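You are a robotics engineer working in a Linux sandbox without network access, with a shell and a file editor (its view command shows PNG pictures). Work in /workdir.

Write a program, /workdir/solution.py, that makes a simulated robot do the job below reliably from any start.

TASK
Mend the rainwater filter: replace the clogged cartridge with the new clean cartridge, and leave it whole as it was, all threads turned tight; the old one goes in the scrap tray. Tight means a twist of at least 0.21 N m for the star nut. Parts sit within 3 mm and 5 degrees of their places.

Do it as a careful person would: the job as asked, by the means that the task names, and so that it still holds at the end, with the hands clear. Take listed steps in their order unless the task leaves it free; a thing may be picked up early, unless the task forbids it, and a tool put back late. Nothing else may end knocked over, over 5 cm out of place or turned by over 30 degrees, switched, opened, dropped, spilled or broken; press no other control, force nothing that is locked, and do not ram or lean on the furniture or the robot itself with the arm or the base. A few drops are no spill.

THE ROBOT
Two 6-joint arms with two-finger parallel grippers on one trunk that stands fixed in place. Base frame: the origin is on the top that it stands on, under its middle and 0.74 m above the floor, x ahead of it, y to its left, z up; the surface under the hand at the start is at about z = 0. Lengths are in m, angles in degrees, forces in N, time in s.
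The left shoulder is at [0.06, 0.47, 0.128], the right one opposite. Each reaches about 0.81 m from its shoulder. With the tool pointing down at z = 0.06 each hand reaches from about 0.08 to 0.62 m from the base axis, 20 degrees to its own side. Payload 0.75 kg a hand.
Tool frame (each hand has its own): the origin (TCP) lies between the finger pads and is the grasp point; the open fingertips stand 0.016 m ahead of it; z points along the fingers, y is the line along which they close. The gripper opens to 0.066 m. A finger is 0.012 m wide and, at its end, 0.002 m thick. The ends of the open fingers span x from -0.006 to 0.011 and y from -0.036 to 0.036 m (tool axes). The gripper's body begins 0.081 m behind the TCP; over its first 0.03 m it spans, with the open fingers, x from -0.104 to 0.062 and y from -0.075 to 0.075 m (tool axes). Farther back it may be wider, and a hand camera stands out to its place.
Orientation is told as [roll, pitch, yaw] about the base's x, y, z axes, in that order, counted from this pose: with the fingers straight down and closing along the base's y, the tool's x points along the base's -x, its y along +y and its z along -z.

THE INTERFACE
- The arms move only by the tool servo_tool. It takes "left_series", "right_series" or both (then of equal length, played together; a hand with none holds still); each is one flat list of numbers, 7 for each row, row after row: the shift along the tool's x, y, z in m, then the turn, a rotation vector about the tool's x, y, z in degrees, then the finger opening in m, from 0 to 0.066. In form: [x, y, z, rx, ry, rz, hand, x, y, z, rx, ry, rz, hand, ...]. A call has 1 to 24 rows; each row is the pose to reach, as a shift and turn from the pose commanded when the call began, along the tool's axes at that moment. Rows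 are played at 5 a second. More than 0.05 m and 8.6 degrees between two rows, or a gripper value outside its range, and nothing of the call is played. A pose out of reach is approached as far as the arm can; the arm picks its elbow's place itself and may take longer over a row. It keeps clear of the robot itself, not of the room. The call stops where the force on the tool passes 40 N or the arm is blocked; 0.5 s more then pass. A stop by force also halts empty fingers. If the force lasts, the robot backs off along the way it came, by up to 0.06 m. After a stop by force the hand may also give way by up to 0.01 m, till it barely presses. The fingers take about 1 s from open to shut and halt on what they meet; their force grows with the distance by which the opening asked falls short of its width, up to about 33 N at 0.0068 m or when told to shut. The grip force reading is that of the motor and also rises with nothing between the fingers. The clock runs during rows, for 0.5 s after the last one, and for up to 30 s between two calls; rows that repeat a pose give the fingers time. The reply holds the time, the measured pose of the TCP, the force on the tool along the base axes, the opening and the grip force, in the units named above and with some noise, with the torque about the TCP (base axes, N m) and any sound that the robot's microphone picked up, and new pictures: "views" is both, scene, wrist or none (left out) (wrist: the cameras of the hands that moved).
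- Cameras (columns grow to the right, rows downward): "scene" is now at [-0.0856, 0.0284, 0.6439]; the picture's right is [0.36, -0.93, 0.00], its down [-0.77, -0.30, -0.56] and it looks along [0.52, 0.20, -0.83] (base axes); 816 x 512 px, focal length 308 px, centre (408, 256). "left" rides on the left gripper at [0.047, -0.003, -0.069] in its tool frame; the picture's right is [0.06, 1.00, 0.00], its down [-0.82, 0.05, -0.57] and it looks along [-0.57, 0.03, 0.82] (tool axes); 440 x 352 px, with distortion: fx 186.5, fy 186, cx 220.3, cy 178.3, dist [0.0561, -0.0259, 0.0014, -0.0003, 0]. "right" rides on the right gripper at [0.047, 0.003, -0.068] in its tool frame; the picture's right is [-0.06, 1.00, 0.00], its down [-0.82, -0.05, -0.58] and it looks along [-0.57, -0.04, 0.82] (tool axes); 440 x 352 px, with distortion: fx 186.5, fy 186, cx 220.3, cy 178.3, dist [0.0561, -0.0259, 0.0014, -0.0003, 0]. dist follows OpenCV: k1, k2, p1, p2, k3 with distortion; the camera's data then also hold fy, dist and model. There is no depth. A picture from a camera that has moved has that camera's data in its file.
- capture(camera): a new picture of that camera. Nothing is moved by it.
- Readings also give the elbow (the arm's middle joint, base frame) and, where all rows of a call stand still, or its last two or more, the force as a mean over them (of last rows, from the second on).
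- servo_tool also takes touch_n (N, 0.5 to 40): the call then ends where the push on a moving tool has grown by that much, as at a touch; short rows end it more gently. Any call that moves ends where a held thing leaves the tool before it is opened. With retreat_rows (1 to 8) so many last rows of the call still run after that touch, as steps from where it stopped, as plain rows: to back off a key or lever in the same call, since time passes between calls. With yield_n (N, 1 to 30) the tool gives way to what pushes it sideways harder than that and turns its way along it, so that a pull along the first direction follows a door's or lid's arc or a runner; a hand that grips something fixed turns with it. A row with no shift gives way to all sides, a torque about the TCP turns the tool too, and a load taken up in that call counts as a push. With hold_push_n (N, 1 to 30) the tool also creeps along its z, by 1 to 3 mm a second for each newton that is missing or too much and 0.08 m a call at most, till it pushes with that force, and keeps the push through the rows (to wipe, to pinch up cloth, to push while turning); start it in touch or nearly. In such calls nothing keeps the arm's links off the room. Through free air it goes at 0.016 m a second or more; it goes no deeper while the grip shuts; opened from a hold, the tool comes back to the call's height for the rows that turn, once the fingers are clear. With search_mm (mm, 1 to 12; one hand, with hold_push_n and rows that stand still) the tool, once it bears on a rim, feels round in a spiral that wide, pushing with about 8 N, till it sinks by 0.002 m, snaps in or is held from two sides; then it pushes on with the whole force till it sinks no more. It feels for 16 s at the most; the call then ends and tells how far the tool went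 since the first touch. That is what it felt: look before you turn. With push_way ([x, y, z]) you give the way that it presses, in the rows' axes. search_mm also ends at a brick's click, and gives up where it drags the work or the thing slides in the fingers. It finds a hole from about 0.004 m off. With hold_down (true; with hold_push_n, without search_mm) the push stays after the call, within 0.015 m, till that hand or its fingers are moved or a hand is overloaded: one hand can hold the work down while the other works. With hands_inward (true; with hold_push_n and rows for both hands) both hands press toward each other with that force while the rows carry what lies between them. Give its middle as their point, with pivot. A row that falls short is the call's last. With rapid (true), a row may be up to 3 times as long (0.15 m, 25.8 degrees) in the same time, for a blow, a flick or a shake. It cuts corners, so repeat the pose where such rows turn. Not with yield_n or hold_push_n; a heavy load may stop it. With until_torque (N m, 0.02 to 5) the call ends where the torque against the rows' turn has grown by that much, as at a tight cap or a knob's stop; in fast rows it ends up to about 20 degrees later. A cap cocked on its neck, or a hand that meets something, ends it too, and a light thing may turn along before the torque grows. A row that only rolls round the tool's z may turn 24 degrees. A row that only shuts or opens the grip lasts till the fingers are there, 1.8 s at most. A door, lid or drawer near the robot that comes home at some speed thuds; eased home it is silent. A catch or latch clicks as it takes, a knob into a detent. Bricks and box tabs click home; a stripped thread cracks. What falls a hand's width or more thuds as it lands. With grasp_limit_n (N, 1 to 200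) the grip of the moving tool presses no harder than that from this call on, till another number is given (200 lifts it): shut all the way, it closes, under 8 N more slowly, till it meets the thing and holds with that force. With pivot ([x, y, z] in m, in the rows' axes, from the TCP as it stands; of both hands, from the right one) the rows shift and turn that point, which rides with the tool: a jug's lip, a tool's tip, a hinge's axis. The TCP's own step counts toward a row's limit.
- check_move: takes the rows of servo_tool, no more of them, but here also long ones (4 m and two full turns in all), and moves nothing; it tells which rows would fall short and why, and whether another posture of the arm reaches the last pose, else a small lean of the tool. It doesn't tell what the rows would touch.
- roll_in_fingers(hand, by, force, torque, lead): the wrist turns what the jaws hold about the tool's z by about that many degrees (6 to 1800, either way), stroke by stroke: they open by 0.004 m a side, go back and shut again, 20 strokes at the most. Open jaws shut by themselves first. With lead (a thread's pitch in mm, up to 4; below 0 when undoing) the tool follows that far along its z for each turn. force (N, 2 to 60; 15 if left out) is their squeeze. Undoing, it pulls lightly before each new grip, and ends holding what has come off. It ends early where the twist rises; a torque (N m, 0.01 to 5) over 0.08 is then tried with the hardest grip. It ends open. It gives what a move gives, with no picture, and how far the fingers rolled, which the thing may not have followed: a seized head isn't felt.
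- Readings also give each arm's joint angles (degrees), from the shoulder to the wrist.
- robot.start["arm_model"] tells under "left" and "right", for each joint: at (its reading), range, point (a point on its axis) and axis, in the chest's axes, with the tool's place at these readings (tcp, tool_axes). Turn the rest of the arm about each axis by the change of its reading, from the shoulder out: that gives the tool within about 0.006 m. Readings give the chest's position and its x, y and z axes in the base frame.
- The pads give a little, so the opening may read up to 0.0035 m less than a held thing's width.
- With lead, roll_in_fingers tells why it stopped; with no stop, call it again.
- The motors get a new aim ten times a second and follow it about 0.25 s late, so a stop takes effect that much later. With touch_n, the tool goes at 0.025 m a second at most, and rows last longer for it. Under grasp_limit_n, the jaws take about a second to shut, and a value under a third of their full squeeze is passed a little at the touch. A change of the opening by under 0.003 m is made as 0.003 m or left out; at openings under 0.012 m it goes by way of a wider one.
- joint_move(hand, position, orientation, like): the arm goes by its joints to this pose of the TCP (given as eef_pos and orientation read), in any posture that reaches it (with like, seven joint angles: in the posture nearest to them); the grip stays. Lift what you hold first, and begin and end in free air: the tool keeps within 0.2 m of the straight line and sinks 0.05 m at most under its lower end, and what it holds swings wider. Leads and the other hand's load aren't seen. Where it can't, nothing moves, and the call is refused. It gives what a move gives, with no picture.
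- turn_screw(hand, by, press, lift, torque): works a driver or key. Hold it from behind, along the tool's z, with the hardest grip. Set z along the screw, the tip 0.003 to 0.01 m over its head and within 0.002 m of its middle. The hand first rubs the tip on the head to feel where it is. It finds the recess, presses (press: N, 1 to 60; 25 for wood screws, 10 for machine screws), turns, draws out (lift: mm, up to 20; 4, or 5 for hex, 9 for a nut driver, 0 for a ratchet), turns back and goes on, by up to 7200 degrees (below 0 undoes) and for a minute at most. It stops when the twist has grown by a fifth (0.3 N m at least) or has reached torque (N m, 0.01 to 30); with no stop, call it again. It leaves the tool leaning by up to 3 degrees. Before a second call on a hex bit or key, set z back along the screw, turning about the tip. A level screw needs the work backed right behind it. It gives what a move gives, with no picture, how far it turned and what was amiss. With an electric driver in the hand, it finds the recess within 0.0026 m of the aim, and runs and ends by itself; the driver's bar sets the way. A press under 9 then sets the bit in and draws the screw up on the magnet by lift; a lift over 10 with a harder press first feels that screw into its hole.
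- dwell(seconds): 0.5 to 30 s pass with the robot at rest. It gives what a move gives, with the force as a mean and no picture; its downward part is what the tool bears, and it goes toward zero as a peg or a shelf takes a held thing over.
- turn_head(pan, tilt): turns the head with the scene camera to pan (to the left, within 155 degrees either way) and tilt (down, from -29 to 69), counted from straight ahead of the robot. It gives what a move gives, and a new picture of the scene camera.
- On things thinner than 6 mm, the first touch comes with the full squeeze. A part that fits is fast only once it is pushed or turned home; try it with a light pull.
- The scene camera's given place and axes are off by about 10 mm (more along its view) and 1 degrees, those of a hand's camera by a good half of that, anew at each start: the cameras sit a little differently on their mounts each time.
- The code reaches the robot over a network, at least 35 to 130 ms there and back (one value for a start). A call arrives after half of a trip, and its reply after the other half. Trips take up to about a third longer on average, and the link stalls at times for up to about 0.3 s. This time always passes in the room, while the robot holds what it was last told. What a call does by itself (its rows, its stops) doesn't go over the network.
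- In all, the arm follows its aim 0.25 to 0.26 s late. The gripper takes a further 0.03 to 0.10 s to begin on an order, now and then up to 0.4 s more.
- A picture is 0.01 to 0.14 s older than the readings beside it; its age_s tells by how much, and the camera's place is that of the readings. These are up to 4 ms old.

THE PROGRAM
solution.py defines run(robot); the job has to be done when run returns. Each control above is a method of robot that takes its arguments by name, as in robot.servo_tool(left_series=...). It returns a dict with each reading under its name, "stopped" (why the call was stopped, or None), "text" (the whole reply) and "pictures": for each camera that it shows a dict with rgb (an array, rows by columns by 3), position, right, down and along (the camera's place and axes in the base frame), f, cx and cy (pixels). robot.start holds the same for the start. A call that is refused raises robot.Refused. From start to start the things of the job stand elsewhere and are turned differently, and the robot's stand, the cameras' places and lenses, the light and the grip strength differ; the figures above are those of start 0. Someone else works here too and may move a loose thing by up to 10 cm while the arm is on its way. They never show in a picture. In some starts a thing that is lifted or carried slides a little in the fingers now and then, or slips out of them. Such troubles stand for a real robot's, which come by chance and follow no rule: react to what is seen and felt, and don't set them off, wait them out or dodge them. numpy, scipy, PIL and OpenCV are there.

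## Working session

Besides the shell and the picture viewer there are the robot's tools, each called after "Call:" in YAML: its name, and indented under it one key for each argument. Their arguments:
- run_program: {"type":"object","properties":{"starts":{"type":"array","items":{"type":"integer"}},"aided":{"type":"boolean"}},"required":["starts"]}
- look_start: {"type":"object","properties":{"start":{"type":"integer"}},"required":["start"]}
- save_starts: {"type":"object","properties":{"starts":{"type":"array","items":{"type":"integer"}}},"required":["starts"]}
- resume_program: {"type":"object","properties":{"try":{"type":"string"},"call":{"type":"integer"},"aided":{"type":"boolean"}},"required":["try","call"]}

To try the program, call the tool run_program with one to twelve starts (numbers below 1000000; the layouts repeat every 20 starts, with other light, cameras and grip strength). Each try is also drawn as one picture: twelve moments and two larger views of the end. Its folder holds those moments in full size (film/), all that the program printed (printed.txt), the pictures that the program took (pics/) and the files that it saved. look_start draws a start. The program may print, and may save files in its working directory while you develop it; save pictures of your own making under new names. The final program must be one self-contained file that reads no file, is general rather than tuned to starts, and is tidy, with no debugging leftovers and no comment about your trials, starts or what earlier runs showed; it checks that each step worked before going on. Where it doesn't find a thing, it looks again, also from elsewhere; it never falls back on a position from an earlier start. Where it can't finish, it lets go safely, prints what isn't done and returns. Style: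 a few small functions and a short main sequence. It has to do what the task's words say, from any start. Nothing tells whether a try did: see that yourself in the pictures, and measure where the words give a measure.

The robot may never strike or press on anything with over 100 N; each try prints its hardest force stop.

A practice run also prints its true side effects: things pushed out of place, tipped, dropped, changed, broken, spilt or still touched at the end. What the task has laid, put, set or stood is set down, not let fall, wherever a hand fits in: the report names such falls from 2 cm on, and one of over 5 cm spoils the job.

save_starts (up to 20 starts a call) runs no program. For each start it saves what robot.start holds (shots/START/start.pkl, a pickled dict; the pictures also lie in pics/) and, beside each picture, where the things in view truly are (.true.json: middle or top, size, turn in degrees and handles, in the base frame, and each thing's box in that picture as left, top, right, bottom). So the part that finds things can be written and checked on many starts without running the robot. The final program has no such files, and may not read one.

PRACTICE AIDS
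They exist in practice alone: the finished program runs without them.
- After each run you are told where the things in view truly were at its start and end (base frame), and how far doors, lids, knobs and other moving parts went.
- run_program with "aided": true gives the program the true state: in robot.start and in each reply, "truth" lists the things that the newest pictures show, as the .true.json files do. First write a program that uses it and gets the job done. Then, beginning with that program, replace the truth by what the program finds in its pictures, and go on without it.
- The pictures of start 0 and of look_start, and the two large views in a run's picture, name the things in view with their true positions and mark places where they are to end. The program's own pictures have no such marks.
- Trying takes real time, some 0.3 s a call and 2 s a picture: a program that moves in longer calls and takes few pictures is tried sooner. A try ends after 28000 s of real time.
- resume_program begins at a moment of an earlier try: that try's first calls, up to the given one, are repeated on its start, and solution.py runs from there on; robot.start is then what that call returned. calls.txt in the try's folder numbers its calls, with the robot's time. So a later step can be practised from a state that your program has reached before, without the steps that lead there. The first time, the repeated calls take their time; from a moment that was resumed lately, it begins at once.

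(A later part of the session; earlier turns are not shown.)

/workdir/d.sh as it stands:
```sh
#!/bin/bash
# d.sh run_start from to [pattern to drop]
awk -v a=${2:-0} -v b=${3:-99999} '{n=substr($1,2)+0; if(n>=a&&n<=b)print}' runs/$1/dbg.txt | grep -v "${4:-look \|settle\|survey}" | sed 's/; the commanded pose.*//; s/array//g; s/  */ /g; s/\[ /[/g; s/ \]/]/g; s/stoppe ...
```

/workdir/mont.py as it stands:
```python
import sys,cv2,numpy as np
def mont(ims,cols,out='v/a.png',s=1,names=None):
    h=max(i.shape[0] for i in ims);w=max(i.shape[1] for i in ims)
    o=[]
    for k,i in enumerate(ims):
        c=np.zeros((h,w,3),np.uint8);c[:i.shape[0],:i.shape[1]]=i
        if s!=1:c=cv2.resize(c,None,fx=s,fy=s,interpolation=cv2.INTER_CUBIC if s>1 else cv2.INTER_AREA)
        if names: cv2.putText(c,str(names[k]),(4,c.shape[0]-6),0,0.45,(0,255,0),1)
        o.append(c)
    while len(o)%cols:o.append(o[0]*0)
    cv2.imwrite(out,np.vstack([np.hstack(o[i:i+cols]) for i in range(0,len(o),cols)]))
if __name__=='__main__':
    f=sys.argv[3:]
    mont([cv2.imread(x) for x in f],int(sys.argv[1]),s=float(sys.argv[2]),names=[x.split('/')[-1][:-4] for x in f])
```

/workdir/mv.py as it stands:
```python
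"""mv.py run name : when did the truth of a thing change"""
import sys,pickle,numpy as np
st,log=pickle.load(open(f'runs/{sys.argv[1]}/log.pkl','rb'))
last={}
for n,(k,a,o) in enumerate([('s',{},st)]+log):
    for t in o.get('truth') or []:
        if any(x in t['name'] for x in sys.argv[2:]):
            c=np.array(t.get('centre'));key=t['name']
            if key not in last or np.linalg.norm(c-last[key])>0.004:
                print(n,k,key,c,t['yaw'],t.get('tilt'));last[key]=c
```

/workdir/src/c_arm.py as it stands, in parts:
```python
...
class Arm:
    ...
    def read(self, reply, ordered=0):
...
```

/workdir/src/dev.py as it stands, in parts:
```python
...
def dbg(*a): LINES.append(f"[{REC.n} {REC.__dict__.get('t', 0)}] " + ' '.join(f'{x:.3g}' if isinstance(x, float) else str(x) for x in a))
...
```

Call:
run_program:
  starts: [0,1,2,3,4,5,6,7,8,9,14,19]
  aided: true

```text
start 0: the program ran to its end; ended at 959 s after 521 calls; force stops 0; side effects: none; picture: runs/015_start0/film.png
truly, at the start (base frame, m): clean cartridge middle [0.246, -0.156, 0.039], turned 179.0 degrees; filter cover middle [0.27, 0.03, 0.095], turned -90.0 degrees; star nut middle [0.27, 0.112, 0.143], turned -90.0 degrees; star nut middle [0.27, -0.052, 0.143], turned -90.0 degrees; scrap top [0.344, 0.344, 0.004], turned -69.0 degrees; leaflet middle [0.491, -0.23, 0.133], turned -86.0 degrees; scrap tray middle [0.344, 0.344, 0.018], turned -69.0 degrees
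truly, at the end (base frame, m): filter cover middle [0.27, 0.031, 0.095], turned -90.0 degrees; star nut middle [0.27, 0.112, 0.143], turned 136.0 degrees; star nut middle [0.27, -0.052, 0.143], turned 129.0 degrees; clogged cartridge middle [0.342, 0.344, 0.043], turned -24.0 degrees; scrap top [0.344, 0.344, 0.004], turned -69.0 degrees; scrap tray middle [0.344, 0.344, 0.018], turned -69.0 degrees; leaflet middle [0.491, -0.23, 0.133], turned -86.0 degrees
The filter is whole and tight; the clogged cartridge is in the scrap tray.

start 1: the program ran to its end; ended at 963 s after 548 calls; force stops 0; side effects: none; picture: runs/015_start1/film.png
truly, at the start (base frame, m): clean cartridge middle [0.161, -0.222, 0.039], turned -77.0 degrees; filter cover middle [0.22, -0.02, 0.095], turned -90.0 degrees; star nut middle [0.22, 0.062, 0.143], turned -90.0 degrees; star nut middle [0.22, -0.102, 0.143], turned -90.0 degrees; scrap top [0.267, 0.209, 0.004], turned -64.0 degrees; leaflet middle [0.424, -0.306, 0.133], turned -81.0 degrees; scrap tray middle [0.267, 0.209, 0.018], turned -64.0 degrees
truly, at the end (base frame, m): filter cover middle [0.221, -0.019, 0.095], turned -90.0 degrees; star nut middle [0.22, 0.062, 0.143], turned 122.0 degrees; star nut middle [0.22, -0.102, 0.143], turned 81.0 degrees; clogged cartridge middle [0.265, 0.21, 0.043], turned -4.0 degrees; scrap top [0.267, 0.209, 0.004], turned -64.0 degrees; leaflet middle [0.424, -0.306, 0.133], turned -81.0 degrees; scrap tray middle [0.267, 0.209, 0.018], turned -64.0 degrees
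The filter is whole and tight; the clogged cartridge is in the scrap tray.

start 2: the program ran to its end; ended at 319 s after 180 calls; force stops 3, the hardest at 45 N; side effects: filter nut1 is still touched; picture: runs/015_start2/film.png
truly, at the start (base frame, m): clean cartridge middle [0.316, -0.127, 0.039], turned 168.0 degrees; filter cover middle [0.27, 0.08, 0.095], turned -90.0 degrees; star nut middle [0.27, 0.162, 0.143], turned -90.0 degrees; star nut middle [0.27, -0.002, 0.143], turned -90.0 degrees; scrap top [0.27, 0.302, 0.004], turned -73.0 degrees; scrap tray middle [0.27, 0.302, 0.018], turned -73.0 degrees
truly, at the end (base frame, m): clean cartridge middle [0.316, -0.127, 0.039], turned 168.0 degrees; filter cover middle [0.27, 0.08, 0.095], turned -90.0 degrees; star nut middle [0.389, 0.423, 0.019], turned 82.0 degrees; star nut middle [0.27, -0.002, 0.149], turned 166.0 degrees; scrap top [0.27, 0.302, 0.004], turned -73.0 degrees; leaflet middle [0.503, -0.14, 0.133], turned -88.0 degrees; scrap tray middle [0.27, 0.302, 0.018], turned -73.0 degrees
the right hand met something on its way; trying again
the right hand met something on its way; trying again
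the right hand met something on its way; trying again
the right hand met something on its way; trying again
the right hand met something on its way; trying again
the right hand met something on its way; trying again
the right hand met something on its way; trying again
the right hand met something on its way; trying again
Stopped: the right hand met something on its way. Not done: take off the right nut; take off the cover; take off the strainer; scrap the clogged cartridge; put in the clean cartridge; put in the strainer; put in the cover; screw on the left nut; screw on the right nut
The hands are not clear: the right hand met something on its way.

start 3: the program ran to its end; ended at 867 s after 334 calls; force stops 0; side effects: none; picture: runs/015_start3/film.png
truly, at the start (base frame, m): clean cartridge middle [0.147, -0.268, 0.039], turned -3.0 degrees; filter cover middle [0.17, -0.07, 0.095], turned -90.0 degrees; star nut middle [0.17, 0.012, 0.143], turned -90.0 degrees; star nut middle [0.17, -0.152, 0.143], turned -90.0 degrees; scrap top [0.295, 0.147, 0.004], turned -53.0 degrees; leaflet middle [0.366, -0.272, 0.133], turned -95.0 degrees; scrap tray middle [0.295, 0.147, 0.018], turned -53.0 degrees
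truly, at the end (base frame, m): clean cartridge middle [0.147, -0.268, 0.039], turned -3.0 degrees; leaf strainer middle [0.17, -0.07, 0.076], turned -90.0 degrees; filter cover middle [-0.029, -0.136, 0.049], turned 179.0 degrees; star nut middle [0.197, 0.257, 0.019], turned 29.0 degrees; star nut middle [-0.006, -0.278, 0.019], turned 51.0 degrees; scrap top [0.295, 0.147, 0.004], turned -53.0 degrees; leaflet middle [0.366, -0.272, 0.133], turned -95.0 degrees; scrap tray middle [0.295, 0.147, 0.018], turned -53.0 degrees
the cover is not where it was; trying again
the cover is not where it was; trying again
the cover is not where it was; trying again
the cover is not where it was; trying again
the cover is not where it was; trying again
the cover is not where it was; trying again
the cover is not where it was; trying again
the cover is not where it was; trying again
Stopped: the cover is not where it was. Not done: take off the cover; take off the strainer; scrap the clogged cartridge; put in the clean cartridge; put in the strainer; put in the cover; screw on the left nut; screw on the right nut

start 4: the program ran to its end; ended at 339 s after 195 calls; force stops 0; side effects: none; picture: runs/015_start4/film.png
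truly, at the start (base frame, m): clean cartridge middle [0.283, -0.297, 0.039], turned 180.0 degrees; filter cover middle [0.27, -0.02, 0.095], turned -90.0 degrees; star nut middle [0.27, 0.062, 0.143], turned -90.0 degrees; star nut middle [0.27, -0.102, 0.143], turned -90.0 degrees; scrap top [0.241, 0.234, 0.004], turned -85.0 degrees; leaflet middle [0.463, -0.346, 0.133], turned -86.0 degrees; scrap tray middle [0.241, 0.234, 0.018], turned -85.0 degrees
truly, at the end (base frame, m): clean cartridge middle [0.283, -0.297, 0.039], turned 180.0 degrees; filter cover middle [0.27, -0.02, 0.095], turned -90.0 degrees; star nut middle [0.408, 0.149, 0.013], turned 70.0 degrees; star nut middle [0.27, -0.102, 0.143], turned -90.0 degrees; scrap top [0.241, 0.234, 0.004], turned -85.0 degrees; leaflet middle [0.463, -0.346, 0.133], turned -86.0 degrees; scrap tray middle [0.241, 0.234, 0.018], turned -85.0 degrees
the left nut is not where it was; trying again
the left nut is not where it was; trying again
the left nut is not where it was; trying again
the left nut is not where it was; trying again
the left nut is not where it was; trying again
the left nut is not where it was; trying again
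the left nut is not where it was; trying again
the left nut is not where it was; trying again
Stopped: the left nut is not where it was. Not done: take off the left nut; take off the right nut; take off the cover; take off the strainer; scrap the clogged cartridge; put in the clean cartridge; put in the strainer; put in the cover; screw on the left nut; screw on the right nut

start 5: the program ran to its end; ended at 1030 s after 625 calls; force stops 0; side effects: none; picture: runs/015_start5/film.png
truly, at the start (base frame, m): clean cartridge middle [0.04, -0.107, 0.039], turned 143.0 degrees; filter cover middle [0.17, -0.02, 0.095], turned -90.0 degrees; star nut middle [0.17, 0.062, 0.143], turned -90.0 degrees; star nut middle [0.17, -0.102, 0.143], turned -90.0 degrees; scrap top [0.159, 0.232, 0.004], turned -116.0 degrees; scrap tray middle [0.159, 0.232, 0.018], turned -116.0 degrees; leaflet middle [0.335, -0.387, 0.133], turned -75.0 degrees
truly, at the end (base frame, m): filter cover middle [0.169, -0.02, 0.095], turned -90.0 degrees; star nut middle [0.17, 0.062, 0.143], turned 3.0 degrees; star nut middle [0.17, -0.102, 0.144], turned 61.0 degrees; clogged cartridge middle [0.161, 0.233, 0.043], turned -115.0 degrees; scrap top [0.159, 0.232, 0.004], turned -116.0 degrees; leaflet middle [0.335, -0.387, 0.133], turned -75.0 degrees; scrap tray middle [0.159, 0.232, 0.018], turned -116.0 degrees
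The filter is whole and tight; the clogged cartridge is in the scrap tray.

start 6: the program ran to its end; ended at 1485 s after 835 calls; force stops 18, the hardest at 62 N; side effects: filter nut1 is still touched; picture: runs/015_start6/film.png
truly, at the start (base frame, m): clean cartridge middle [0.182, -0.273, 0.039], turned -100.0 degrees; filter cover middle [0.17, -0.07, 0.095], turned -90.0 degrees; star nut middle [0.17, 0.012, 0.143], turned -90.0 degrees; star nut middle [0.17, -0.152, 0.143], turned -90.0 degrees; scrap top [0.137, 0.18, 0.004], turned -112.0 degrees; leaflet middle [0.383, -0.295, 0.133], turned -81.0 degrees
truly, at the end (base frame, m): filter cover middle [0.17, -0.069, 0.095], turned -90.0 degrees; star nut middle [0.17, 0.012, 0.143], turned -5.0 degrees; star nut middle [0.17, -0.152, 0.15], turned -77.0 degrees; clogged cartridge middle [0.138, 0.179, 0.043], turned -36.0 degrees; leaflet middle [0.383, -0.295, 0.133], turned -81.0 degrees; scrap tray middle [0.137, 0.18, 0.018], turned -112.0 degrees
the left hand met something on its way; trying again
the left hand met something on its way; trying again
the left hand met something on its way; trying again
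the left nut is tight before it is down; trying again
the left nut is tight before it is down; trying again
the right hand met something on its way; trying again
the right hand met something on its way; trying again
the right hand met something on its way; trying again
the right hand met something on its way; trying again
the right hand met something on its way; trying again
the right hand met something on its way; trying again
the right hand met something on its way; trying again
the right hand met something on its way; trying again
Stopped: the right hand met something on its way. Not done: screw on the right nut
The hands are not clear: the right hand met something on its way.

start 7: the program ran to its end; ended at 167 s after 97 calls; force stops 1, the hardest at 40 N; side effects: filter nut0 is still touched; picture: runs/015_start7/film.png
truly, at the start (base frame, m): clean cartridge middle [0.336, -0.282, 0.039], turned -78.0 degrees; filter cover middle [0.32, -0.07, 0.095], turned -90.0 degrees; star nut middle [0.32, 0.012, 0.143], turned -90.0 degrees; star nut middle [0.32, -0.152, 0.143], turned -90.0 degrees; scrap top [0.382, 0.201, 0.004], turned -125.0 degrees; leaflet middle [0.546, -0.372, 0.133], turned -81.0 degrees; scrap tray middle [0.382, 0.201, 0.018], turned -125.0 degrees
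truly, at the end (base frame, m): clean cartridge middle [0.336, -0.282, 0.039], turned -78.0 degrees; filter cover middle [0.32, -0.07, 0.095], turned -90.0 degrees; star nut middle [0.32, 0.012, 0.149], turned 145.0 degrees; star nut middle [0.32, -0.152, 0.143], turned -90.0 degrees; scrap top [0.382, 0.201, 0.004], turned -125.0 degrees; scrap tray middle [0.382, 0.201, 0.018], turned -125.0 degrees; leaflet middle [0.546, -0.372, 0.133], turned -81.0 degrees
the left nut does not come free; trying again
the left hand met something on its way; trying again
the left hand met something on its way; trying again
the left hand met something on its way; trying again
the left hand met something on its way; trying again
the left hand met something on its way; trying again
the left arm cannot make a move (row 5 steps farther than a row can; nothing moved); trying again
the left arm cannot make a move (row 5 steps farther than a row can; nothing moved); trying again
Stopped: the left arm cannot make a move (row 5 steps farther than a row can; nothing moved). Not done: take off the left nut; take off the right nut; take off the cover; take off the strainer; scrap the clogged cartridge; put in the clean cartridge; put in the strainer; put in the cover; screw on the left nut; screw on the right nut
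The hands are not clear: the left arm cannot make a move (row 5 steps farther than a row can; nothing moved).

start 8: the program ran to its end; ended at 162 s after 98 calls; force stops 1, the hardest at 40 N; side effects: filter nut0 is still touched; picture: runs/015_start8/film.png
truly, at the start (base frame, m): clean cartridge middle [0.182, -0.143, 0.039], turned -51.0 degrees; filter cover middle [0.32, -0.07, 0.095], turned -90.0 degrees; star nut middle [0.32, 0.012, 0.143], turned -90.0 degrees; star nut middle [0.32, -0.152, 0.143], turned -90.0 degrees; scrap top [0.251, 0.167, 0.004], turned -92.0 degrees; scrap tray middle [0.251, 0.167, 0.018], turned -92.0 degrees; leaflet middle [0.542, -0.256, 0.133], turned -95.0 degrees
truly, at the end (base frame, m): clean cartridge middle [0.182, -0.143, 0.039], turned -51.0 degrees; filter cover middle [0.32, -0.07, 0.095], turned -90.0 degrees; star nut middle [0.32, 0.012, 0.149], turned 143.0 degrees; star nut middle [0.32, -0.152, 0.143], turned -90.0 degrees; scrap top [0.251, 0.167, 0.004], turned -92.0 degrees; scrap tray middle [0.251, 0.167, 0.018], turned -92.0 degrees; leaflet middle [0.542, -0.256, 0.133], turned -95.0 degrees
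the left nut does not come free; trying again
the left hand met something on its way; trying again
the left hand met something on its way; trying again
the left arm cannot make a move (row 6 steps farther than a row can; nothing moved); trying again
the left arm cannot make a move (row 6 steps farther than a row can; nothing moved); trying again
the left arm cannot make a move (row 6 steps farther than a row can; nothing moved); trying again
the left arm cannot make a move (row 6 steps farther than a row can; nothing moved); trying again
the left arm cannot make a move (row 6 steps farther than a row can; nothing moved); trying again
Stopped: the left arm cannot make a move (row 6 steps farther than a row can; nothing moved). Not done: take off the left nut; take off the right nut; take off the cover; take off the strainer; scrap the clogged cartridge; put in the clean cartridge; put in the strainer; put in the cover; screw on the left nut; screw on the right nut
The hands are not clear: the left arm cannot make a move (row 6 steps farther than a row can; nothing moved).

start 9: the program ran to its end; ended at 971 s after 555 calls; force stops 0; side effects: none; picture: runs/015_start9/film.png
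truly, at the start (base frame, m): clean cartridge middle [0.26, -0.235, 0.039], turned -76.0 degrees; filter cover middle [0.17, -0.07, 0.095], turned -90.0 degrees; star nut middle [0.17, 0.012, 0.143], turned -90.0 degrees; star nut middle [0.17, -0.152, 0.143], turned -90.0 degrees; scrap top [0.07, 0.219, 0.004], turned -130.0 degrees; leaflet middle [0.424, -0.342, 0.133], turned -92.0 degrees
truly, at the end (base frame, m): filter cover middle [0.171, -0.069, 0.095], turned -90.0 degrees; star nut middle [0.17, 0.012, 0.143], turned 120.0 degrees; star nut middle [0.17, -0.152, 0.143], turned -33.0 degrees; clogged cartridge middle [0.07, 0.221, 0.043], turned -115.0 degrees; leaflet middle [0.424, -0.342, 0.133], turned -92.0 degrees; scrap tray middle [0.07, 0.219, 0.018], turned -130.0 degrees
the right nut lies too badly in the fingers; trying again
The filter is whole and tight; the clogged cartridge is in the scrap tray.

start 14: the program ran to its end; ended at 189 s after 111 calls; force stops 5, the hardest at 40 N; side effects: filter nut0 is still touched; picture: runs/015_start14/film.png
truly, at the start (base frame, m): clean cartridge middle [0.24, -0.273, 0.039], turned -32.0 degrees; filter cover middle [0.22, -0.07, 0.095], turned -90.0 degrees; star nut middle [0.22, 0.012, 0.143], turned -90.0 degrees; star nut middle [0.22, -0.152, 0.143], turned -90.0 degrees; scrap top [0.261, 0.246, 0.004], turned -112.0 degrees; leaflet middle [0.438, -0.353, 0.133], turned -91.0 degrees; scrap tray middle [0.261, 0.246, 0.018], turned -112.0 degrees
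truly, at the end (base frame, m): clean cartridge middle [0.24, -0.273, 0.039], turned -32.0 degrees; filter cover middle [0.22, -0.07, 0.095], turned -90.0 degrees; star nut middle [0.22, 0.012, 0.15], turned 26.0 degrees; star nut middle [0.22, -0.152, 0.143], turned -90.0 degrees; scrap top [0.261, 0.246, 0.004], turned -112.0 degrees; scrap tray middle [0.261, 0.246, 0.018], turned -112.0 degrees; leaflet middle [0.438, -0.353, 0.133], turned -91.0 degrees
the left nut does not come free; trying again
the left hand met something on its way; trying again
the left hand met something on its way; trying again
the left hand met something on its way; trying again
the left hand met something on its way; trying again
the left hand met something on its way; trying again
the left hand met something on its way; trying again
the left hand met something on its way; trying again
Stopped: the left hand met something on its way. Not done: take off the left nut; take off the right nut; take off the cover; take off the strainer; scrap the clogged cartridge; put in the clean cartridge; put in the strainer; put in the cover; screw on the left nut; screw on the right nut
The hands are not clear: the left hand met something on its way.

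start 19: the program ran to its end; ended at 596 s after 311 calls; force stops 0; side effects: none; picture: runs/015_start19/film.png
truly, at the start (base frame, m): clean cartridge middle [0.135, -0.233, 0.039], turned 168.0 degrees; filter cover middle [0.17, -0.07, 0.095], turned -90.0 degrees; star nut middle [0.17, 0.012, 0.143], turned -90.0 degrees; star nut middle [0.17, -0.152, 0.143], turned -90.0 degrees; scrap top [0.071, 0.173, 0.004], turned -115.0 degrees; leaflet middle [0.394, -0.228, 0.133], turned -99.0 degrees
truly, at the end (base frame, m): clean cartridge middle [0.135, -0.233, 0.039], turned 168.0 degrees; leaf strainer middle [0.272, 0.146, 0.04], turned -61.0 degrees; filter cover middle [-0.044, -0.18, 0.049], turned 0.0 degrees; star nut middle [0.059, -0.278, 0.019], turned 112.0 degrees; clogged cartridge middle [0.17, -0.07, 0.053], turned -95.0 degrees; scrap top [0.071, 0.173, 0.004], turned -115.0 degrees; leaflet middle [0.394, -0.228, 0.133], turned -99.0 degrees; scrap tray middle [0.071, 0.173, 0.018], turned -115.0 degrees
the clogged cartridge slipped out of the fingers; trying again
the clogged cartridge is not where it was; trying again
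the left hand met something on its way; trying again
the clogged cartridge is not where it was; trying again
the left hand met something on its way; trying again
the clogged cartridge is not where it was; trying again
the left hand met something on its way; trying again
the left hand met something on its way; trying again
Stopped: the left hand met something on its way. Not done: scrap the clogged cartridge; put in the clean cartridge; put in the strainer; put in the cover; screw on the left nut; screw on the right nut
The hands are not clear: the left hand met something on its way.
```

```bash
cd /workdir
for s in 2 7 8 14; do echo == $s; ./d.sh 015_start$s 0 999 | grep -A4 "tug" | grep -v "merit\|travel" | tail -12 | cut -c1-200 | head -9; done; echo; grep -h " tug " runs/015_start*/dbg.txt | awk '{gsub(/[\[\],]/,""); print $4, $7}' | sort -n | awk '{printf "%s/%s  ", $1, $2}'
```

```text
== 2
[80 139.9] tug 0.2 [3.2, -0.9, -25.4]
[88 154.0] tug 0.199 [1.6, -1.6, -28.7]
[95 166.4] tug 0.191 [1.9, -0.6, -31.1]
[103 180.6] tug 7.66 [1.9, -0.8, -4.3]
[104 180.6] hold left nut (([-0.17, -0.78, -0.56, -0.58, 0.42, -1.92]), ([260.17, 156.64, 172.48, -0.89, -0.13, -125.05])) [([0.269, 0.161, 0.158], 142.0, 1), ([0.27, -0.002, 0.143], -90.0, 0)]
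[106 182.9] hold left nut (([0.25, 0.05, -0.16, -0.07, 0.07, -0.88]), ([260.34, 156.43, 203.78, -0.94, -0.23, -125.93])) [([0.269, 0.161, 0.189], 142.0, 1), ([0.27, -0.002, 0.143], -90.0, 0)]
--
[160 286.3] tug 0.116 [-2.1, -5.2, -5.0]
[161 286.3] hold right nut (([-0.02, 0.2 , -0.22, -0.11, -0.3 , -1.82]), ([266.38, -6.71, 162.49, -1.04, -0.86, -123.87])) [([0.389, 0.423, 0.019], 82.0, 0), ([0.27, -0.002, 0.149], 143.0, 0)]
== 7
[82 144.7] tug -0.137 [-8.5, 15.8, -11.8]
[83 144.7] hold left nut (([-0.46, -0.13, 0.17, -0.01, 0.22, -2.47]), ([339.37, 8.71, 162.53, -0.28, 0.92, -123.78])) [([0.32, 0.012, 0.149], 144.0, 0), ([0.32, -0.152, 0.143], -90.0, 0)]
[84 144.7] >  ['stops so far: 1, the hardest at 40 N', 'row 8 (left hand): the force on the tool passed its limit at 40 N (the readings are from after the ']
[84 147.0] MISHAP the left nut does not come free [([0.32, 0.012, 0.149], 144.0, 0), ([0.32, -0.152, 0.143], -90.0, 0)]
== 8
[85 150.1] tug -0.133 [-6.4, 14.3, -11.9]
[86 150.1] hold left nut (([0.05, 0.24, 0.14, 0.34, -0.02, -2.86]), ([331.53, 12.28, 162.45, 0.45, 1.27, -125.47])) [([0.32, 0.012, 0.149], 143.0, 0), ([0.32, -0.152, 0.143], -90.0, 0)]
[87 150.1] >  ['stops so far: 1, the hardest at 40 N', 'row 8 (left hand): the force on the tool passed its limit at 40 N (the readings are from after the ']
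[87 152.5] MISHAP the left nut does not come free [([0.32, 0.012, 0.149], 143.0, 0), ([0.32, -0.152, 0.143], -90.0, 0)]
== 14
[85 148.1] tug 0.112 [-3.7, 9.3, -15.9]
[92 160.5] tug 0.0681 [-3.0, 8.1, -11.9]
[93 160.5] hold left nut (([0.05, -0.47, 0.11, -0.07, 0.12, -1.64]), ([203.64, 24.67, 163.53, 0.37, -0.14, 114.92])) [([0.22, 0.012, 0.15], 25.0, 0), ([0.22, -0.152, 0.143], -90.0, 0)]
[94 160.5] >  ['stops so far: 1, the hardest at 40 N', 'row 8 (left hand): the force on the tool passed its limit at 40 N (the readings are from after the ']
[94 163.0] MISHAP the left nut does not come free [([0.22, 0.012, 0.15], 25.0, 0), ([0.22, -0.152, 0.143], -90.0, 0)]

-0.137/-11.8  -0.133/-11.9  -0.0579/-20.5  -0.0297/-17.5  0.00245/-19.2  0.00666/-26.3  0.0079/-29.0  0.0105/-20.8  0.0137/-17.5  0.0161/-19.1  0.0279/3.2  0.0681/-11.9  0.0785/-27.4  0.0874/-24.1  0.0878/-29.3  0.0921/-22.3  0.0925/-33.7  0.0987/-18.2  0.0995/-22.2  0.1/-19.9  0.101/-24.4  0.105/-25.6  0.107/-16.3  0.112/-15.9  0.113/-16.3  0.113/-17.6  0.113/-25.6  0.116/-18.4  0.116/-5.0  0.12/-26.0  0.131/-18.0  0.133/-19.4  0.139/-23.5  0.143/-18.2  0.148/-20.8  0.15/-16.7  0.15/-18.1  0.158/-19.0  0.161/-15.6  0.169/-32.0  0.171/-27.2  0.175/-34.9  0.178/-19.7  0.191/-31.1  0.196/-17.4  0.199/-28.7  0.2/-25.4  0.201/-24.8  0.203/-33.8  0.205/-29.5  0.209/-29.7  0.21/-31.1  0.21/-33.1  0.213/-32.8  0.213/-33.1  0.214/-29.5  0.215/-14.7  0.225/-28.9  0.23/-29.1  0.231/-27.3  0.241/-36.4  0.242/-26.5  0.248/-18.6  0.249/-23.9  0.26/-28.5  0.279/-13.7  0.307/-27.4  0.316/-29.7  0.324/-28.4  0.353/-30.7  0.356/-37.4  0.371/-27.5  1.31/-5.7  3.37/-3.2  4.9/-2.8  5.04/-4.1  5.51/-2.3  5.84/-5.2  6.22/-5.5  6.72/0.2  6.81/-4.6  7/-5.6  7.29/-5.0  7.31/-5.1  7.43/-4.5  7.66/-4.3  7.68/-4.8  8.17/-4.7  8.78/-5.5  8.98/-3.8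  9.46/-4.6  9.89/-5.6  11/-4.6  11.5/-5.0  11.7/-5.4  11.7/-5.6  12.5/-1.4  13.1/-4.6  
```

```bash
cd /workdir && grep -n "MISHAP\|checkpoint" runs/015_start6/dbg.txt | cut -c1-150 | head -22; n=$(grep MISHAP runs/015_start6/dbg.txt | head -1 | sed 's/^\[\([0-9]*\).*/\1/'); ./d.sh 015_start6 $((n-14)) $((n+1)) | cut -c1-210
```

```text
23:[38 55.1] checkpoint
75:[114 196.0] checkpoint
134:[198 344.3] checkpoint
170:[222 387.1] checkpoint
209:[247 427.9] checkpoint
234:[262 454.5] MISHAP the left hand met something on its way [([0.168, -0.067, 0.119], -90.0, 0)]
238:[264 458.0] MISHAP the left hand met something on its way [([0.173, -0.072, 0.086], -90.0, 2)]
242:[266 461.6] MISHAP the left hand met something on its way [([0.173, -0.077, 0.085], -90.0, 1)]
297:[306 536.7] checkpoint
340:[333 582.4] checkpoint
386:[366 635.4] checkpoint
427:[394 680.7] checkpoint
494:[477 835.8] MISHAP the left nut is tight before it is down [([0.17, 0.012, 0.143], -22.0, 0), ([0.067, -0.27, 0.019], 81.0, 0)]
592:[626 1110.8] MISHAP the left nut is tight before it is down [([0.17, 0.012, 0.143], 163.0, 0), ([0.067, -0.27, 0.019], 81.0, 0)]
711:[793 1417.9] checkpoint
749:[819 1458.5] MISHAP the right hand met something on its way [([0.17, 0.012, 0.143], -5.0, 0), ([0.17, -0.152, 0.15], -76.0, 0)]
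754:[821 1461.8] MISHAP the right hand met something on its way [([0.17, 0.012, 0.143], -5.0, 0), ([0.17, -0.152, 0.15], -76.0, 0)]
759:[823 1465.1] MISHAP the right hand met something on its way [([0.17, 0.012, 0.143], -5.0, 0), ([0.17, -0.152, 0.15], -76.0, 0)]
764:[825 1468.5] MISHAP the right hand met something on its way [([0.17, 0.012, 0.143], -5.0, 0), ([0.17, -0.152, 0.15], -76.0, 0)]
769:[827 1471.9] MISHAP the right hand met something on its way [([0.17, 0.012, 0.143], -5.0, 0), ([0.17, -0.152, 0.15], -76.0, 0)]
774:[829 1475.3] MISHAP the right hand met something on its way [([0.17, 0.012, 0.143], -5.0, 0), ([0.17, -0.152, 0.15], -76.0, 0)]
779:[831 1478.7] MISHAP the right hand met something on its way [([0.17, 0.012, 0.143], -5.0, 0), ([0.17, -0.152, 0.15], -76.0, 0)]
[250 434.1] seek cover 1 [0.77 0.51 0.56 0.51 0.58 0.54 0.58 0.49 0.73 0.45 0.55 0.53]
[250 434.1] seek left nut 1 [0.79 0.75 0.63 0.61]
[250 434.1] seek right nut 1 [0.5 0.69 0.63 0.69]
[250 434.1] grip clogged cartridge left 0 0.0256
[250 434.1] travel left [218.06 430.26 319.93] [140. -60.] [163.98 -78.84 138.] [319.93 171. 138.] 0
[254 443.1] merit clogged cartridge [0.87] 94
[254 443.1] standing clogged cartridge (([-0.55, 0.34, 0.54, -0.6 , -1.21, 0.47]), ([163.42, -78.5 , 93.54])) [([0.17, -0.07, 0.053], -90.0, 0)]
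[258 447.8] merit clogged cartridge [0.91] 58
[258 447.8] hold clogged cartridge (([0.51, 2.81, 1.9 , -3.29, 1.11, -0.1]), ([164.11, -75.85, 95.43, -3.96, -0.01, 0.59])) [([0.17, -0.069, 0.053], -90.0, 0)]
[260 451.0] merit clogged cartridge [0.7 0.62 0.57 0.32 0.27 0.64 0.42 0.62 0.39 0.23] 73
[260 451.0] hold clogged cartridge (([0. , 0.39, 0.24, -0.89, 0.41, 0.2]), ([164.55, -76.29, 150.99, -4.92, 0.21, 0.49])) [([0.171, -0.07, 0.108], -90.0, 0)]
[260 451.0] travel left [163.76 -79.41 148.08] [110. -30.] [132.31 168.98 134.83] [172.61 230.95 230.95] 0.0137
[262 453.2] >  ['row 1 (left hand): touch
[262 454.5] MISHAP the left hand met something on its way [([0.168, -0.067, 0.119], -90.0, 0)]
[263 456.1] spot clogged cartridge left [320. 200.] 60.5 0.0129
[263 456.1] travel left [167.24 -85.01 133.6] [110. -30.] [322.09 197.89 100.83] [171.6 232.11 232.11] 0.0351
```

```bash
cd /workdir && n=$(grep MISHAP runs/015_start4/dbg.txt | head -1 | sed 's/^\[\([0-9]*\).*/\1/'); ./d.sh 015_start4 $((n-16)) $((n+12)) | cut -c1-210; echo; n=$(grep MISHAP runs/015_start3/dbg.txt | head -1 | sed 's/^\[\([0-9]*\).*/\1/'); ./d.sh 015_start3 $((n-5)) $((n+1)) | cut -c1-210; echo;  n=$(grep MISHAP runs/015_start19/dbg.txt | head -1 | sed 's/^\[\([0-9]*\).*/\1/'); ./d.sh 015_start19 $((n-12)) $((n+22)) | cut -c1-210
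```

```text
[107 192.3] tug 5.51 [0.7, -0.4, -2.3]
[108 192.3] merit left nut [0.38 0.5 0.38 0.29 0.45 0.38 0.37 0.34 0.29 0.27] 28
[108 192.3] hold left nut None [([0.27, 0.062, 0.156], 138.0, 0), ([0.27, -0.102, 0.143], -90.0, 0)]
[110 195.0] merit left nut [0.53 0.38 0.52 0.5 0.53 0.53 0.42 0.38 0.23 0.61] 33
[110 195.0] hold left nut (([0.3 , -1.97, -3.43, 16.34, -10.46, 0.07]), ([267.61, 55.99, 195.55, 20.98, 11.78, -120.9])) [([0.269, 0.062, 0.185], 138.0, 1), ([0.27, -0.102, 0.143], -90.0, 0)]
[110 195.0] spot left nut left [400. 140.] 148 0.00687
[110 195.0] travel left [266.84 57.76 197.11] [380. 120.] [402.16 140.53 59.09] [197.11 190.35 59.09] 0
[113 201.5] merit left nut [0.71 0.59 0.64 0.47 0.67 0.54 0.38 0.43 0.28 0.39] 34
[113 201.5] hold left nut (([-0.3 , -0.34, 0.18, -0.36, -0.02, -0.95]), ([400.47, 136.81, 57.12, -0.51, 0.57, 147.04])) [([0.403, 0.144, 0.046], 49.0, 19), ([0.27, -0.102, 0.143], -90.0, 0)]
[115 203.3] merit left nut [0.76 0.63 0.7 0.52 0.63 0.49 0.42 0.57 0.39 0.48] 34
[115 203.3] hold left nut (([-0.06, -0.15, -0.28, 0.03, 0.39, -0.51]), ([399.97, 140.78, 42.21, 0.68, 0.08, 146.98])) [([0.403, 0.148, 0.032], 49.0, 20), ([0.27, -0.102, 0.143], -90.0, 0)]
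[116 203.3] >  ['row 6 (left hand): touch
[116 205.7] lower -1.27 [0.1, -0.6, -0.2]
[119 208.5] seek left nut 0 []
[119 208.5] standing left nut None [([0.408, 0.149, 0.013], 70.0, 73), ([0.27, -0.102, 0.143], -90.0, 0)]
[119 208.5] MISHAP the left nut is not where it was [([0.408, 0.149, 0.013], 70.0, 73), ([0.27, -0.102, 0.143], -90.0, 0)]
[121 211.3] travel left [399.27 144.76 131.15] [309.68 287.43] [220.09 430.09 318.] [131.15 131.15 318.] 0
[125 218.4] seek left nut 3 [0.62 0.68 0.73 0.79 0. 0. 0. 0. 0. 0. 0. 0.]
[125 218.4] found left nut [400.08 140.09 32.91] [([0.408, 0.149, 0.013], 70.0, 73), ([0.27, -0.102, 0.143], -90.0, 0)]
[126 219.8] seek left nut 1 [0.73 0.65 0.71 0.62]
[126 219.8] spot left nut left [420. 200.] 141 0.00265
[126 219.8] grip left nut left 0 0.0197
[126 219.8] travel left [218.97 431.05 319.21] [309.53 285.57] [400.08 140.09 77.91] [319.21 77.91 77.91] 0
[129 225.8] seek left nut 0 []
[129 225.8] standing left nut None [([0.408, 0.149, 0.013], 70.0, 73), ([0.27, -0.102, 0.143], -90.0, 0)]
[129 225.8] MISHAP the left nut is not where it was [([0.408, 0.149, 0.013], 70.0, 73), ([0.27, -0.102, 0.143], -90.0, 0)]
[131 228.5] travel left [402.48 136.72 115.56] [311.29 283.4] [220.09 430.09 318.] [115.56 115.56 318.] 0

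[209 378.0] merit cover [1.] 85
[209 378.0] hold cover (([0.05, -0.01, -0.03, 0.03, 0.09, 0.04]), ([-80.12, -180.83, 109.91, -0.26, 0.08, -90.4])) [([-0.083, -0.185, 0.061], 180.0, 0)]
[210 378.0] >  ['row 7 (right hand): touch
[210 380.6] lower 0.718 [1.0, -1.1, -2.1]
[213 383.7] seek cover 2 [0.26 0.13 0.14 0.12 0.1 0.1 0.06 0.07 0.07 0.08 0.06 0.07 0.29 0.12 0.13 0.16 0.14 0.13 0.08 0.15 0.13 0.22 0.19 0.17]
[213 383.7] standing cover None [([-0.083, -0.184, 0.049], 180.0, 0)]
[213 383.7] MISHAP the cover is not where it was [([-0.083, -0.184, 0.049], 180.0, 0)]

[252 436.4] seek cover 1 [0.76 0.53 0.59 0.56 0.58 0.4 0.48 0.4 0.4 0.45 0.44 0.53]
[252 436.4] seek left nut 1 [0.75 0.82 0.46 0.75]
[252 436.4] seek right nut 1 [0.83 0.43 0.83 0.48]
[252 436.4] grip clogged cartridge left 0 0.0253
[252 436.4] grip clogged cartridge right 24 0.0475
[252 436.4] travel left [219.62 430.32 320.64] [170. -30.] [156.36 -72.1 138.] [320.64 171. 138.] 0
[255 444.1] merit clogged cartridge [0.85] 94
[255 444.1] standing clogged cartridge (([0.05, 0.14, 0.77, 0.18, 0.42, -0.33]), ([156.41, -71.96, 93.77])) [([0.17, -0.07, 0.053], -90.0, 0)]
[256 444.1] >  ['row 3 (left hand): touch
[261 451.9] merit clogged cartridge [0.74 0.51 0.78 0.38 0.73 0.61 0.44 0.58 0.42 0.6] 57
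[261 451.9] hold clogged cartridge (([-0.82, 1.6 , 0.42, -2. , -0.57, 0.12]), ([155.64, -70.75, 94.54, -1.95, -0.15, -0.76])) [([0.169, -0.07, 0.053], -90.0, 0)]
[262 451.9] >  ['row 12 (left hand): the held thing left the tool
[262 455.9] MISHAP the clogged cartridge slipped out of the fingers [([0.17, -0.07, 0.053], -95.0, 0)]
[264 459.1] travel left [154.9 -69.16 184.1] [187.5 180.41] [220.09 429.99 318.] [184.1 184.1 318.] 0.0305
[269 486.4] found clogged cartridge [161.55 -74.21 79.76] [([0.17, -0.07, 0.053], -95.0, 0)]
[270 487.8] seek cover 1 [0.75 0.53 0.58 0.61 0.6 0.41 0.43 0.39 0.4 0.45 0.54 0.48]
[270 487.8] seek left nut 1 [0.77 0.82 0.48 0.43]
[270 487.8] seek right nut 1 [0.81 0.46 0.83 0.43]
[270 487.8] grip clogged cartridge left 0 0.0254
[270 487.8] grip clogged cartridge right 24 0.0473
[270 487.8] travel left [220.65 430.55 318.97] [170. -60.] [161.55 -74.21 124.76] [318.97 171.14 124.76] 0
[274 496.9] seek clogged cartridge 3 [0.22 0.26 0.14]
[274 496.9] standing clogged cartridge None [([0.17, -0.07, 0.053], -95.0, 0)]
[274 496.9] MISHAP the clogged cartridge is not where it was [([0.17, -0.07, 0.053], -95.0, 0)]
[276 499.8] travel left [160.76 -73.15 165.28] [170. -60.] [220.09 429.99 318.] [165.28 171.1 318.] 0.0179
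[277 499.8] >  ['row 2 (left hand): touch
[277 501.4] MISHAP the left hand met something on its way [([0.17, -0.07, 0.053], -95.0, 0)]
[279 504.1] travel left [157.68 -61.22 179.83] [188.89 184.38] [220.09 429.99 318.] [179.83 179.83 318.] 0.0157
[284 530.9] seek cover 1 [0.77 0.49 0.55 0.59 0.61 0.38 0.47 0.38 0.47 0.44 0.51 0.5]
[284 530.9] seek left nut 1 [0.75 0.8 0.45 0.67]
[284 530.9] seek right nut 1 [0.83 0.45 0.79 0.4]
[284 530.9] grip clogged cartridge left 0 0.0254
[284 530.9] grip clogged cartridge right 24 0.0473
[284 530.9] travel left [220.6 429.89 318.33] [170. -60.] [161.55 -74.21 124.76] [318.33 171.13 124.76] 0
```

```bash
cd /workdir && python mont.py 3 0.56 runs/015_start4/o0108.jpg runs/015_start4/o0110.jpg runs/015_start4/o0119.jpg runs/015_start3/o0213.jpg runs/015_start19/o0261.jpg runs/015_start6/o0477.jpg; ./d.sh 015_start6 455 477 | cut -c1-170 | tail -16;  ./d.sh 015_start6 808 819 | cut -c1-200
```

```text
[468 821.8] >  ['row 8 (left hand): the torque grew by the amount asked
[469 825.9] twist 0.16 0.04 -13.7
[470 827.0] twist 0.3 0.04 -20.9
[471 828.2] twist 0.37 0.04 -28.3
[472 829.3] twist 0.39 0.04 -35.9
[473 830.5] twist 0.47 0.04 -43.6
[477 835.8] merit left nut [0.45 0.5 0.97 0.52 0.45] 60
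[477 835.8] standing left nut (([-0.63, 0.52, 0.39, -4.01, -4.36, 7.93]), ([163.28, 3.67, 157.15])) [([0.17, 0.012, 0.143], -22.0, 0), ([0.067, -0.27, 0.019], 81.0, 0)]
[477 835.8] MISHAP the left nut is tight before it is down [([0.17, 0.012, 0.143], -22.0, 0), ([0.067, -0.27, 0.019], 81.0, 0)]
[810 1446.1] merit right nut [0.96] 28
[810 1446.1] hold right nut (([-0.27, -0.03, -0.11, -0.01, 0.26, 0.05]), ([164.04, -162.03, 186.15, -0.14, 0.02, -106.43])) [([0.17, 0.012, 0.143], -5.0, 0), ([0.171, -0.153, 0.174], 163.0, 1)]
[812 1448.1] merit right nut [0.96] 28
[812 1448.1] hold right nut (([0.23, 0.03, 0.2 , 0.01, 0.08, -0.03]), ([166.03, -158.66, 174.93, 0.14, -0.06, -106.51])) [([0.17, 0.012, 0.143], -5.0, 0), ([0.172, -0.15, 0.163], 163.0, 2)]
[814 1450.0] >  ['row 5 (right hand): touch
[814 1451.7] lower -0.882 [-0.5, 2.5, -0.1]
[815 1451.7] merit right nut [1.] 28
[815 1451.7] hold right nut (([0.13, 0.06, 0.32, -0.07, 0.15, -0.16]), ([163.76, -160.84, 163.26, -0.45, -0.12, -106.63])) [([0.17, 0.012, 0.143], -5.0, 0), ([0.17, -0.152, 0.151], 163.0, 0)]
[817 1455.0] >  ['stops so far: 1, the hardest at 43 N', 'row 2 (right hand): the force on the tool passed its limit at 43 N (the readings are from after the']
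[817 1456.2] tug 0.0279 [1.0, 0.1, 3.2]
[818 1456.2] >  ['stops so far: 1, the hardest at 43 N']
[818 1457.1] travel right [163.93 -160.56 160.59] [164.31 -160.58] [164.7 -160.6 184.21] [204.79 204.79 203.69] 0
[819 1457.1] >  ['stops so far: 2, the hardest at 57 N', 'row 2 (right hand): the force on the tool passed its limit at 57 N (the readings are from after the']
[819 1458.5] MISHAP the right hand met something on its way [([0.17, 0.012, 0.143], -5.0, 0), ([0.17, -0.152, 0.15], -76.0, 0)]
```

View /workdir/v/a.png

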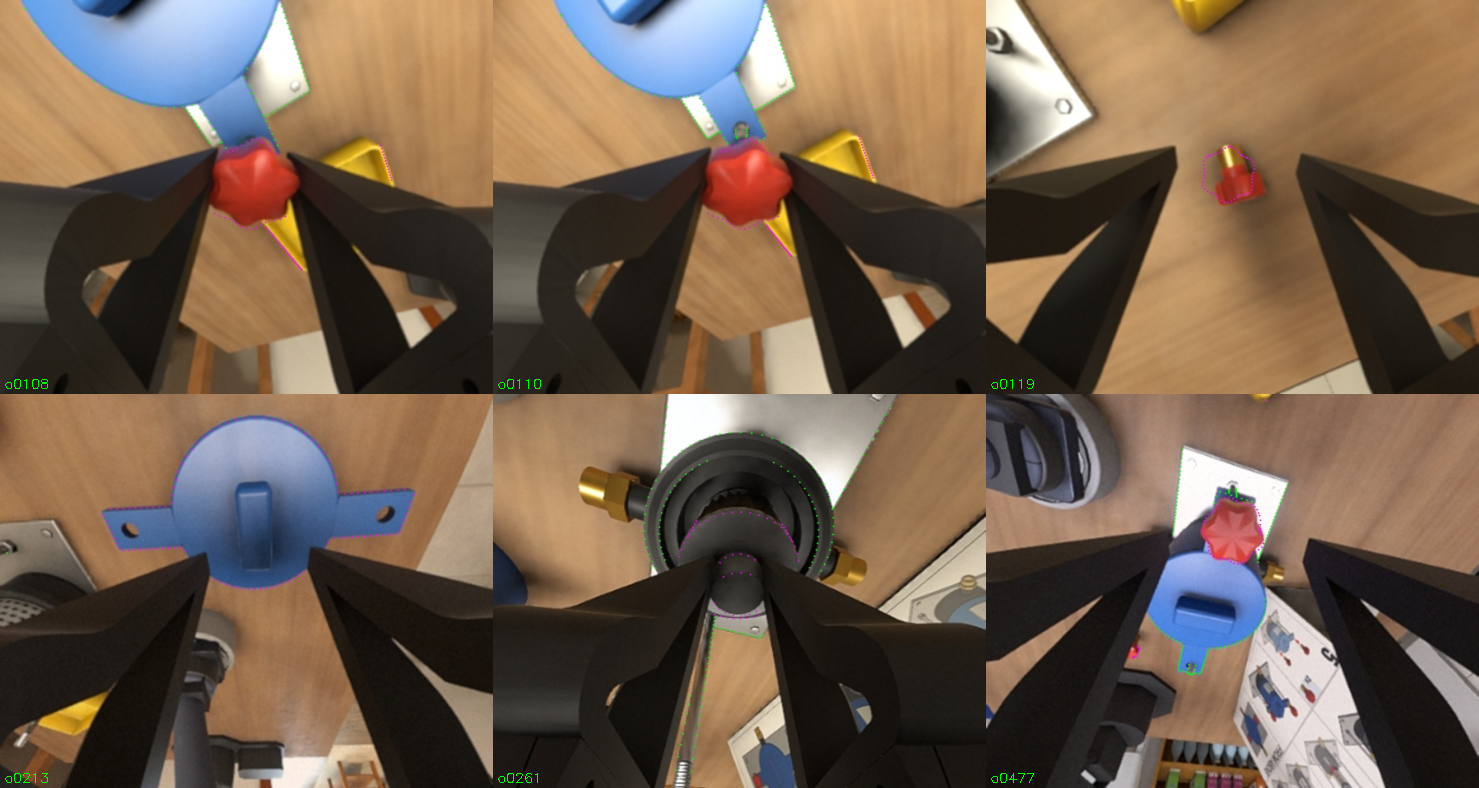

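```bash
cd /workdir && cat > rd.py <<'E'
"""rd.py run side from to : readings per call"""
import sys,pickle,numpy as np
st,log=pickle.load(open(f'runs/{sys.argv[1]}/log.pkl','rb'));h=sys.argv[2];N=int(open(f'runs/{sys.argv[1]}/dbg.txt').read(12)[1:].split()[0])
for n,(k,a,o) in enumerate(log,1):
    if int(sys.argv[3])<=n<=int(sys.argv[4]) and k=='servo_tool':
        s=np.reshape(a.get(h+'_series',[0]*7),(-1,7));r=lambda x,m=1,d=0:np.round(np.array(x)*m,d).tolist()
        print(n,len(s),r(s[-1,:3],1000),r(s[-1,5]),'|',r(o[h+'_eef_pos'],1000,1),'F',r(o[h+'_ft_force']),'T',o[h+'_torque'][2],'op',round(o[h+'_opening']*1000,1),round(o[h+'_finger_force']),'el',round(o[h+'_joint angles'][3]),(o['stopped'] or '')[:22])
E
python rd.py 015_start19 left 254 263; echo; python rd.py 015_start4 left 42 107 | awk '$0 ~ /op (2|3)[0-9]/' | cut -c1-120 | head -20; echo; python rd.py 015_start6 right 812 819; python mv.py 015_start19 clogged | tail -3
```

```text
254 3 [-34.0, -28.0, 34.0] 5.0 | [163.5, -75.1, 134.9] F [-3.0, 15.0, -4.0] T 0.02 op 45.5 0 el 39 
256 6 [-0.0, 4.0, 29.0] 0.0 | [163.4, -75.5, 114.1] F [-0.0, 3.0, -4.0] T -0.01 op 45.5 0 el 43 stopped in row 3 (left
257 6 [2.0, 0.0, 28.0] -0.0 | [166.7, -74.3, 99.9] F [1.0, -1.0, 2.0] T -0.02 op 45.5 0 el 48 
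258 6 [0.0, -2.0, 1.0] 0.0 | [165.4, -75.3, 101.1] F [-0.0, -1.0, 4.0] T -0.01 op 45.5 0 el 47 
259 4 [1.0, 0.0, 10.0] -0.0 | [164.1, -73.9, 88.8] F [1.0, -5.0, 3.0] T -0.01 op 45.5 0 el 49 
260 1 [0.0, 0.0, 0.0] 0.0 | [164.0, -74.2, 87.8] F [2.0, -5.0, 5.0] T -0.01 op 20.8 33 el 50 
262 12 [-1.0, -4.0, -52.0] 0.0 | [162.9, -73.0, 135.9] F [3.0, -11.0, 2.0] T -0.01 op 0.0 24 el 40 stopped in row 12 (lef
263 1 [0.0, 0.0, 0.0] 0.0 | [163.0, -72.6, 135.8] F [1.0, -4.0, 0.0] T -0.06 op 43.6 0 el 40 

48 1 [0.0, 0.0, 0.0] 0.0 | [267.5, 55.4, 155.8] F [-1.0, 2.0, 4.0] T 0.02 op 29.4 33 el 76 
49 13 [0.0, 0.0, 0.0] -240.0 | [267.6, 55.2, 156.3] F [3.0, -3.0, 12.0] T -0.02 op 29.3 33 el 76 
53 1 [0.0, 0.0, 0.0] 0.0 | [266.9, 55.5, 156.1] F [1.0, 0.0, 5.0] T -0.02 op 29.4 33 el 77 
54 13 [0.0, 0.0, 0.0] -240.0 | [267.5, 55.6, 156.9] F [2.0, -2.0, 6.0] T -0.05 op 29.4 33 el 77 
58 1 [0.0, 0.0, 0.0] 0.0 | [268.3, 55.3, 154.3] F [-2.0, 3.0, 2.0] T 0.03 op 28.2 33 el 76 
59 13 [0.0, 0.0, 0.0] -240.0 | [267.4, 55.0, 154.9] F [0.0, 1.0, 3.0] T -0.04 op 28.0 33 el 76 
65 1 [0.0, 0.0, 0.0] 0.0 | [267.1, 55.1, 156.1] F [-2.0, 2.0, 2.0] T 0.0 op 28.6 33 el 76 
66 13 [0.0, 0.0, 0.0] -240.0 | [267.9, 55.7, 156.8] F [-3.0, 8.0, 0.0] T -0.04 op 28.6 33 el 76 
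70 1 [0.0, 0.0, 0.0] 0.0 | [267.7, 55.2, 158.9] F [1.0, -4.0, 8.0] T 0.02 op 29.1 33 el 76 
71 13 [0.0, 0.0, 0.0] -240.0 | [267.5, 55.3, 159.9] F [-1.0, 2.0, 6.0] T -0.1 op 29.1 33 el 76 
75 1 [0.0, 0.0, 0.0] 0.0 | [268.3, 55.2, 159.8] F [1.0, 0.0, 5.0] T 0.0 op 29.4 33 el 76 
76 13 [0.0, 0.0, 0.0] -240.0 | [267.4, 54.9, 160.6] F [1.0, -2.0, 8.0] T -0.04 op 29.4 33 el 76 
80 1 [0.0, 0.0, 0.0] 0.0 | [267.1, 55.2, 158.6] F [-2.0, 5.0, -0.0] T -0.01 op 28.5 34 el 76 
81 13 [0.0, 0.0, 0.0] -240.0 | [267.9, 55.9, 159.1] F [1.0, 1.0, 3.0] T -0.07 op 28.5 34 el 76 
82 2 [0.0, -1.0, -20.0] -0.0 | [268.0, 55.9, 159.2] F [-2.0, 6.0, -24.0] T -0.04 op 28.5 33 el 76 
83 2 [-0.0, 1.0, 20.0] 0.0 | [267.9, 55.9, 159.0] F [-0.0, 1.0, 3.0] T -0.03 op 28.5 33 el 76 
89 1 [0.0, 0.0, 0.0] 0.0 | [265.3, 55.5, 160.1] F [-1.0, 4.0, 0.0] T -0.02 op 28.8 33 el 76 
90 13 [0.0, 0.0, 0.0] -240.0 | [268.7, 57.0, 160.6] F [1.0, 2.0, 5.0] T -0.08 op 28.6 33 el 76 
91 2 [0.0, -1.0, -20.0] -0.0 | [268.8, 57.0, 160.7] F [-0.0, 2.0, -19.0] T -0.04 op 28.6 33 el 75 
92 2 [-0.0, 1.0, 20.0] 0.0 | [268.7, 57.0, 160.6] F [2.0, -2.0, 9.0] T -0.07 op 28.6 32 el 75 

813 6 [-3.0, 2.0, 4.0] 0.0 | [165.1, -145.0, 170.8] F [-1.0, 1.0, 3.0] T 0.03 op 28.2 33 el 105 
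814 7 [1.0, 1.0, 14.0] -0.0 | [164.8, -145.5, 161.4] F [-0.0, 2.0, -0.0] T 0.0 op 28.2 33 el 107 stopped in row 5 (righ
816 13 [0.0, 0.0, 0.0] 240.0 | [164.7, -145.3, 160.5] F [-1.0, 1.0, -8.0] T 0.01 op 28.2 33 el 107 
817 2 [1.0, 2.0, -18.0] 0.0 | [164.7, -145.3, 160.5] F [1.0, 0.0, 3.0] T -0.05 op 28.2 32 el 107 stopped in row 2 (righ
818 2 [-0.0, 0.0, -10.0] 0.0 | [164.7, -145.3, 160.5] F [0.0, 0.0, -24.0] T -0.08 op 28.2 33 el 107 
819 3 [0.0, 1.0, -44.0] 0.0 | [164.6, -145.3, 160.6] F [0.0, 4.0, 6.0] T 0.02 op 28.5 33 el 105 stopped in row 2 (righ
243 capture clogged cartridge [ 0.17  -0.07   0.053] -90.0 0
```

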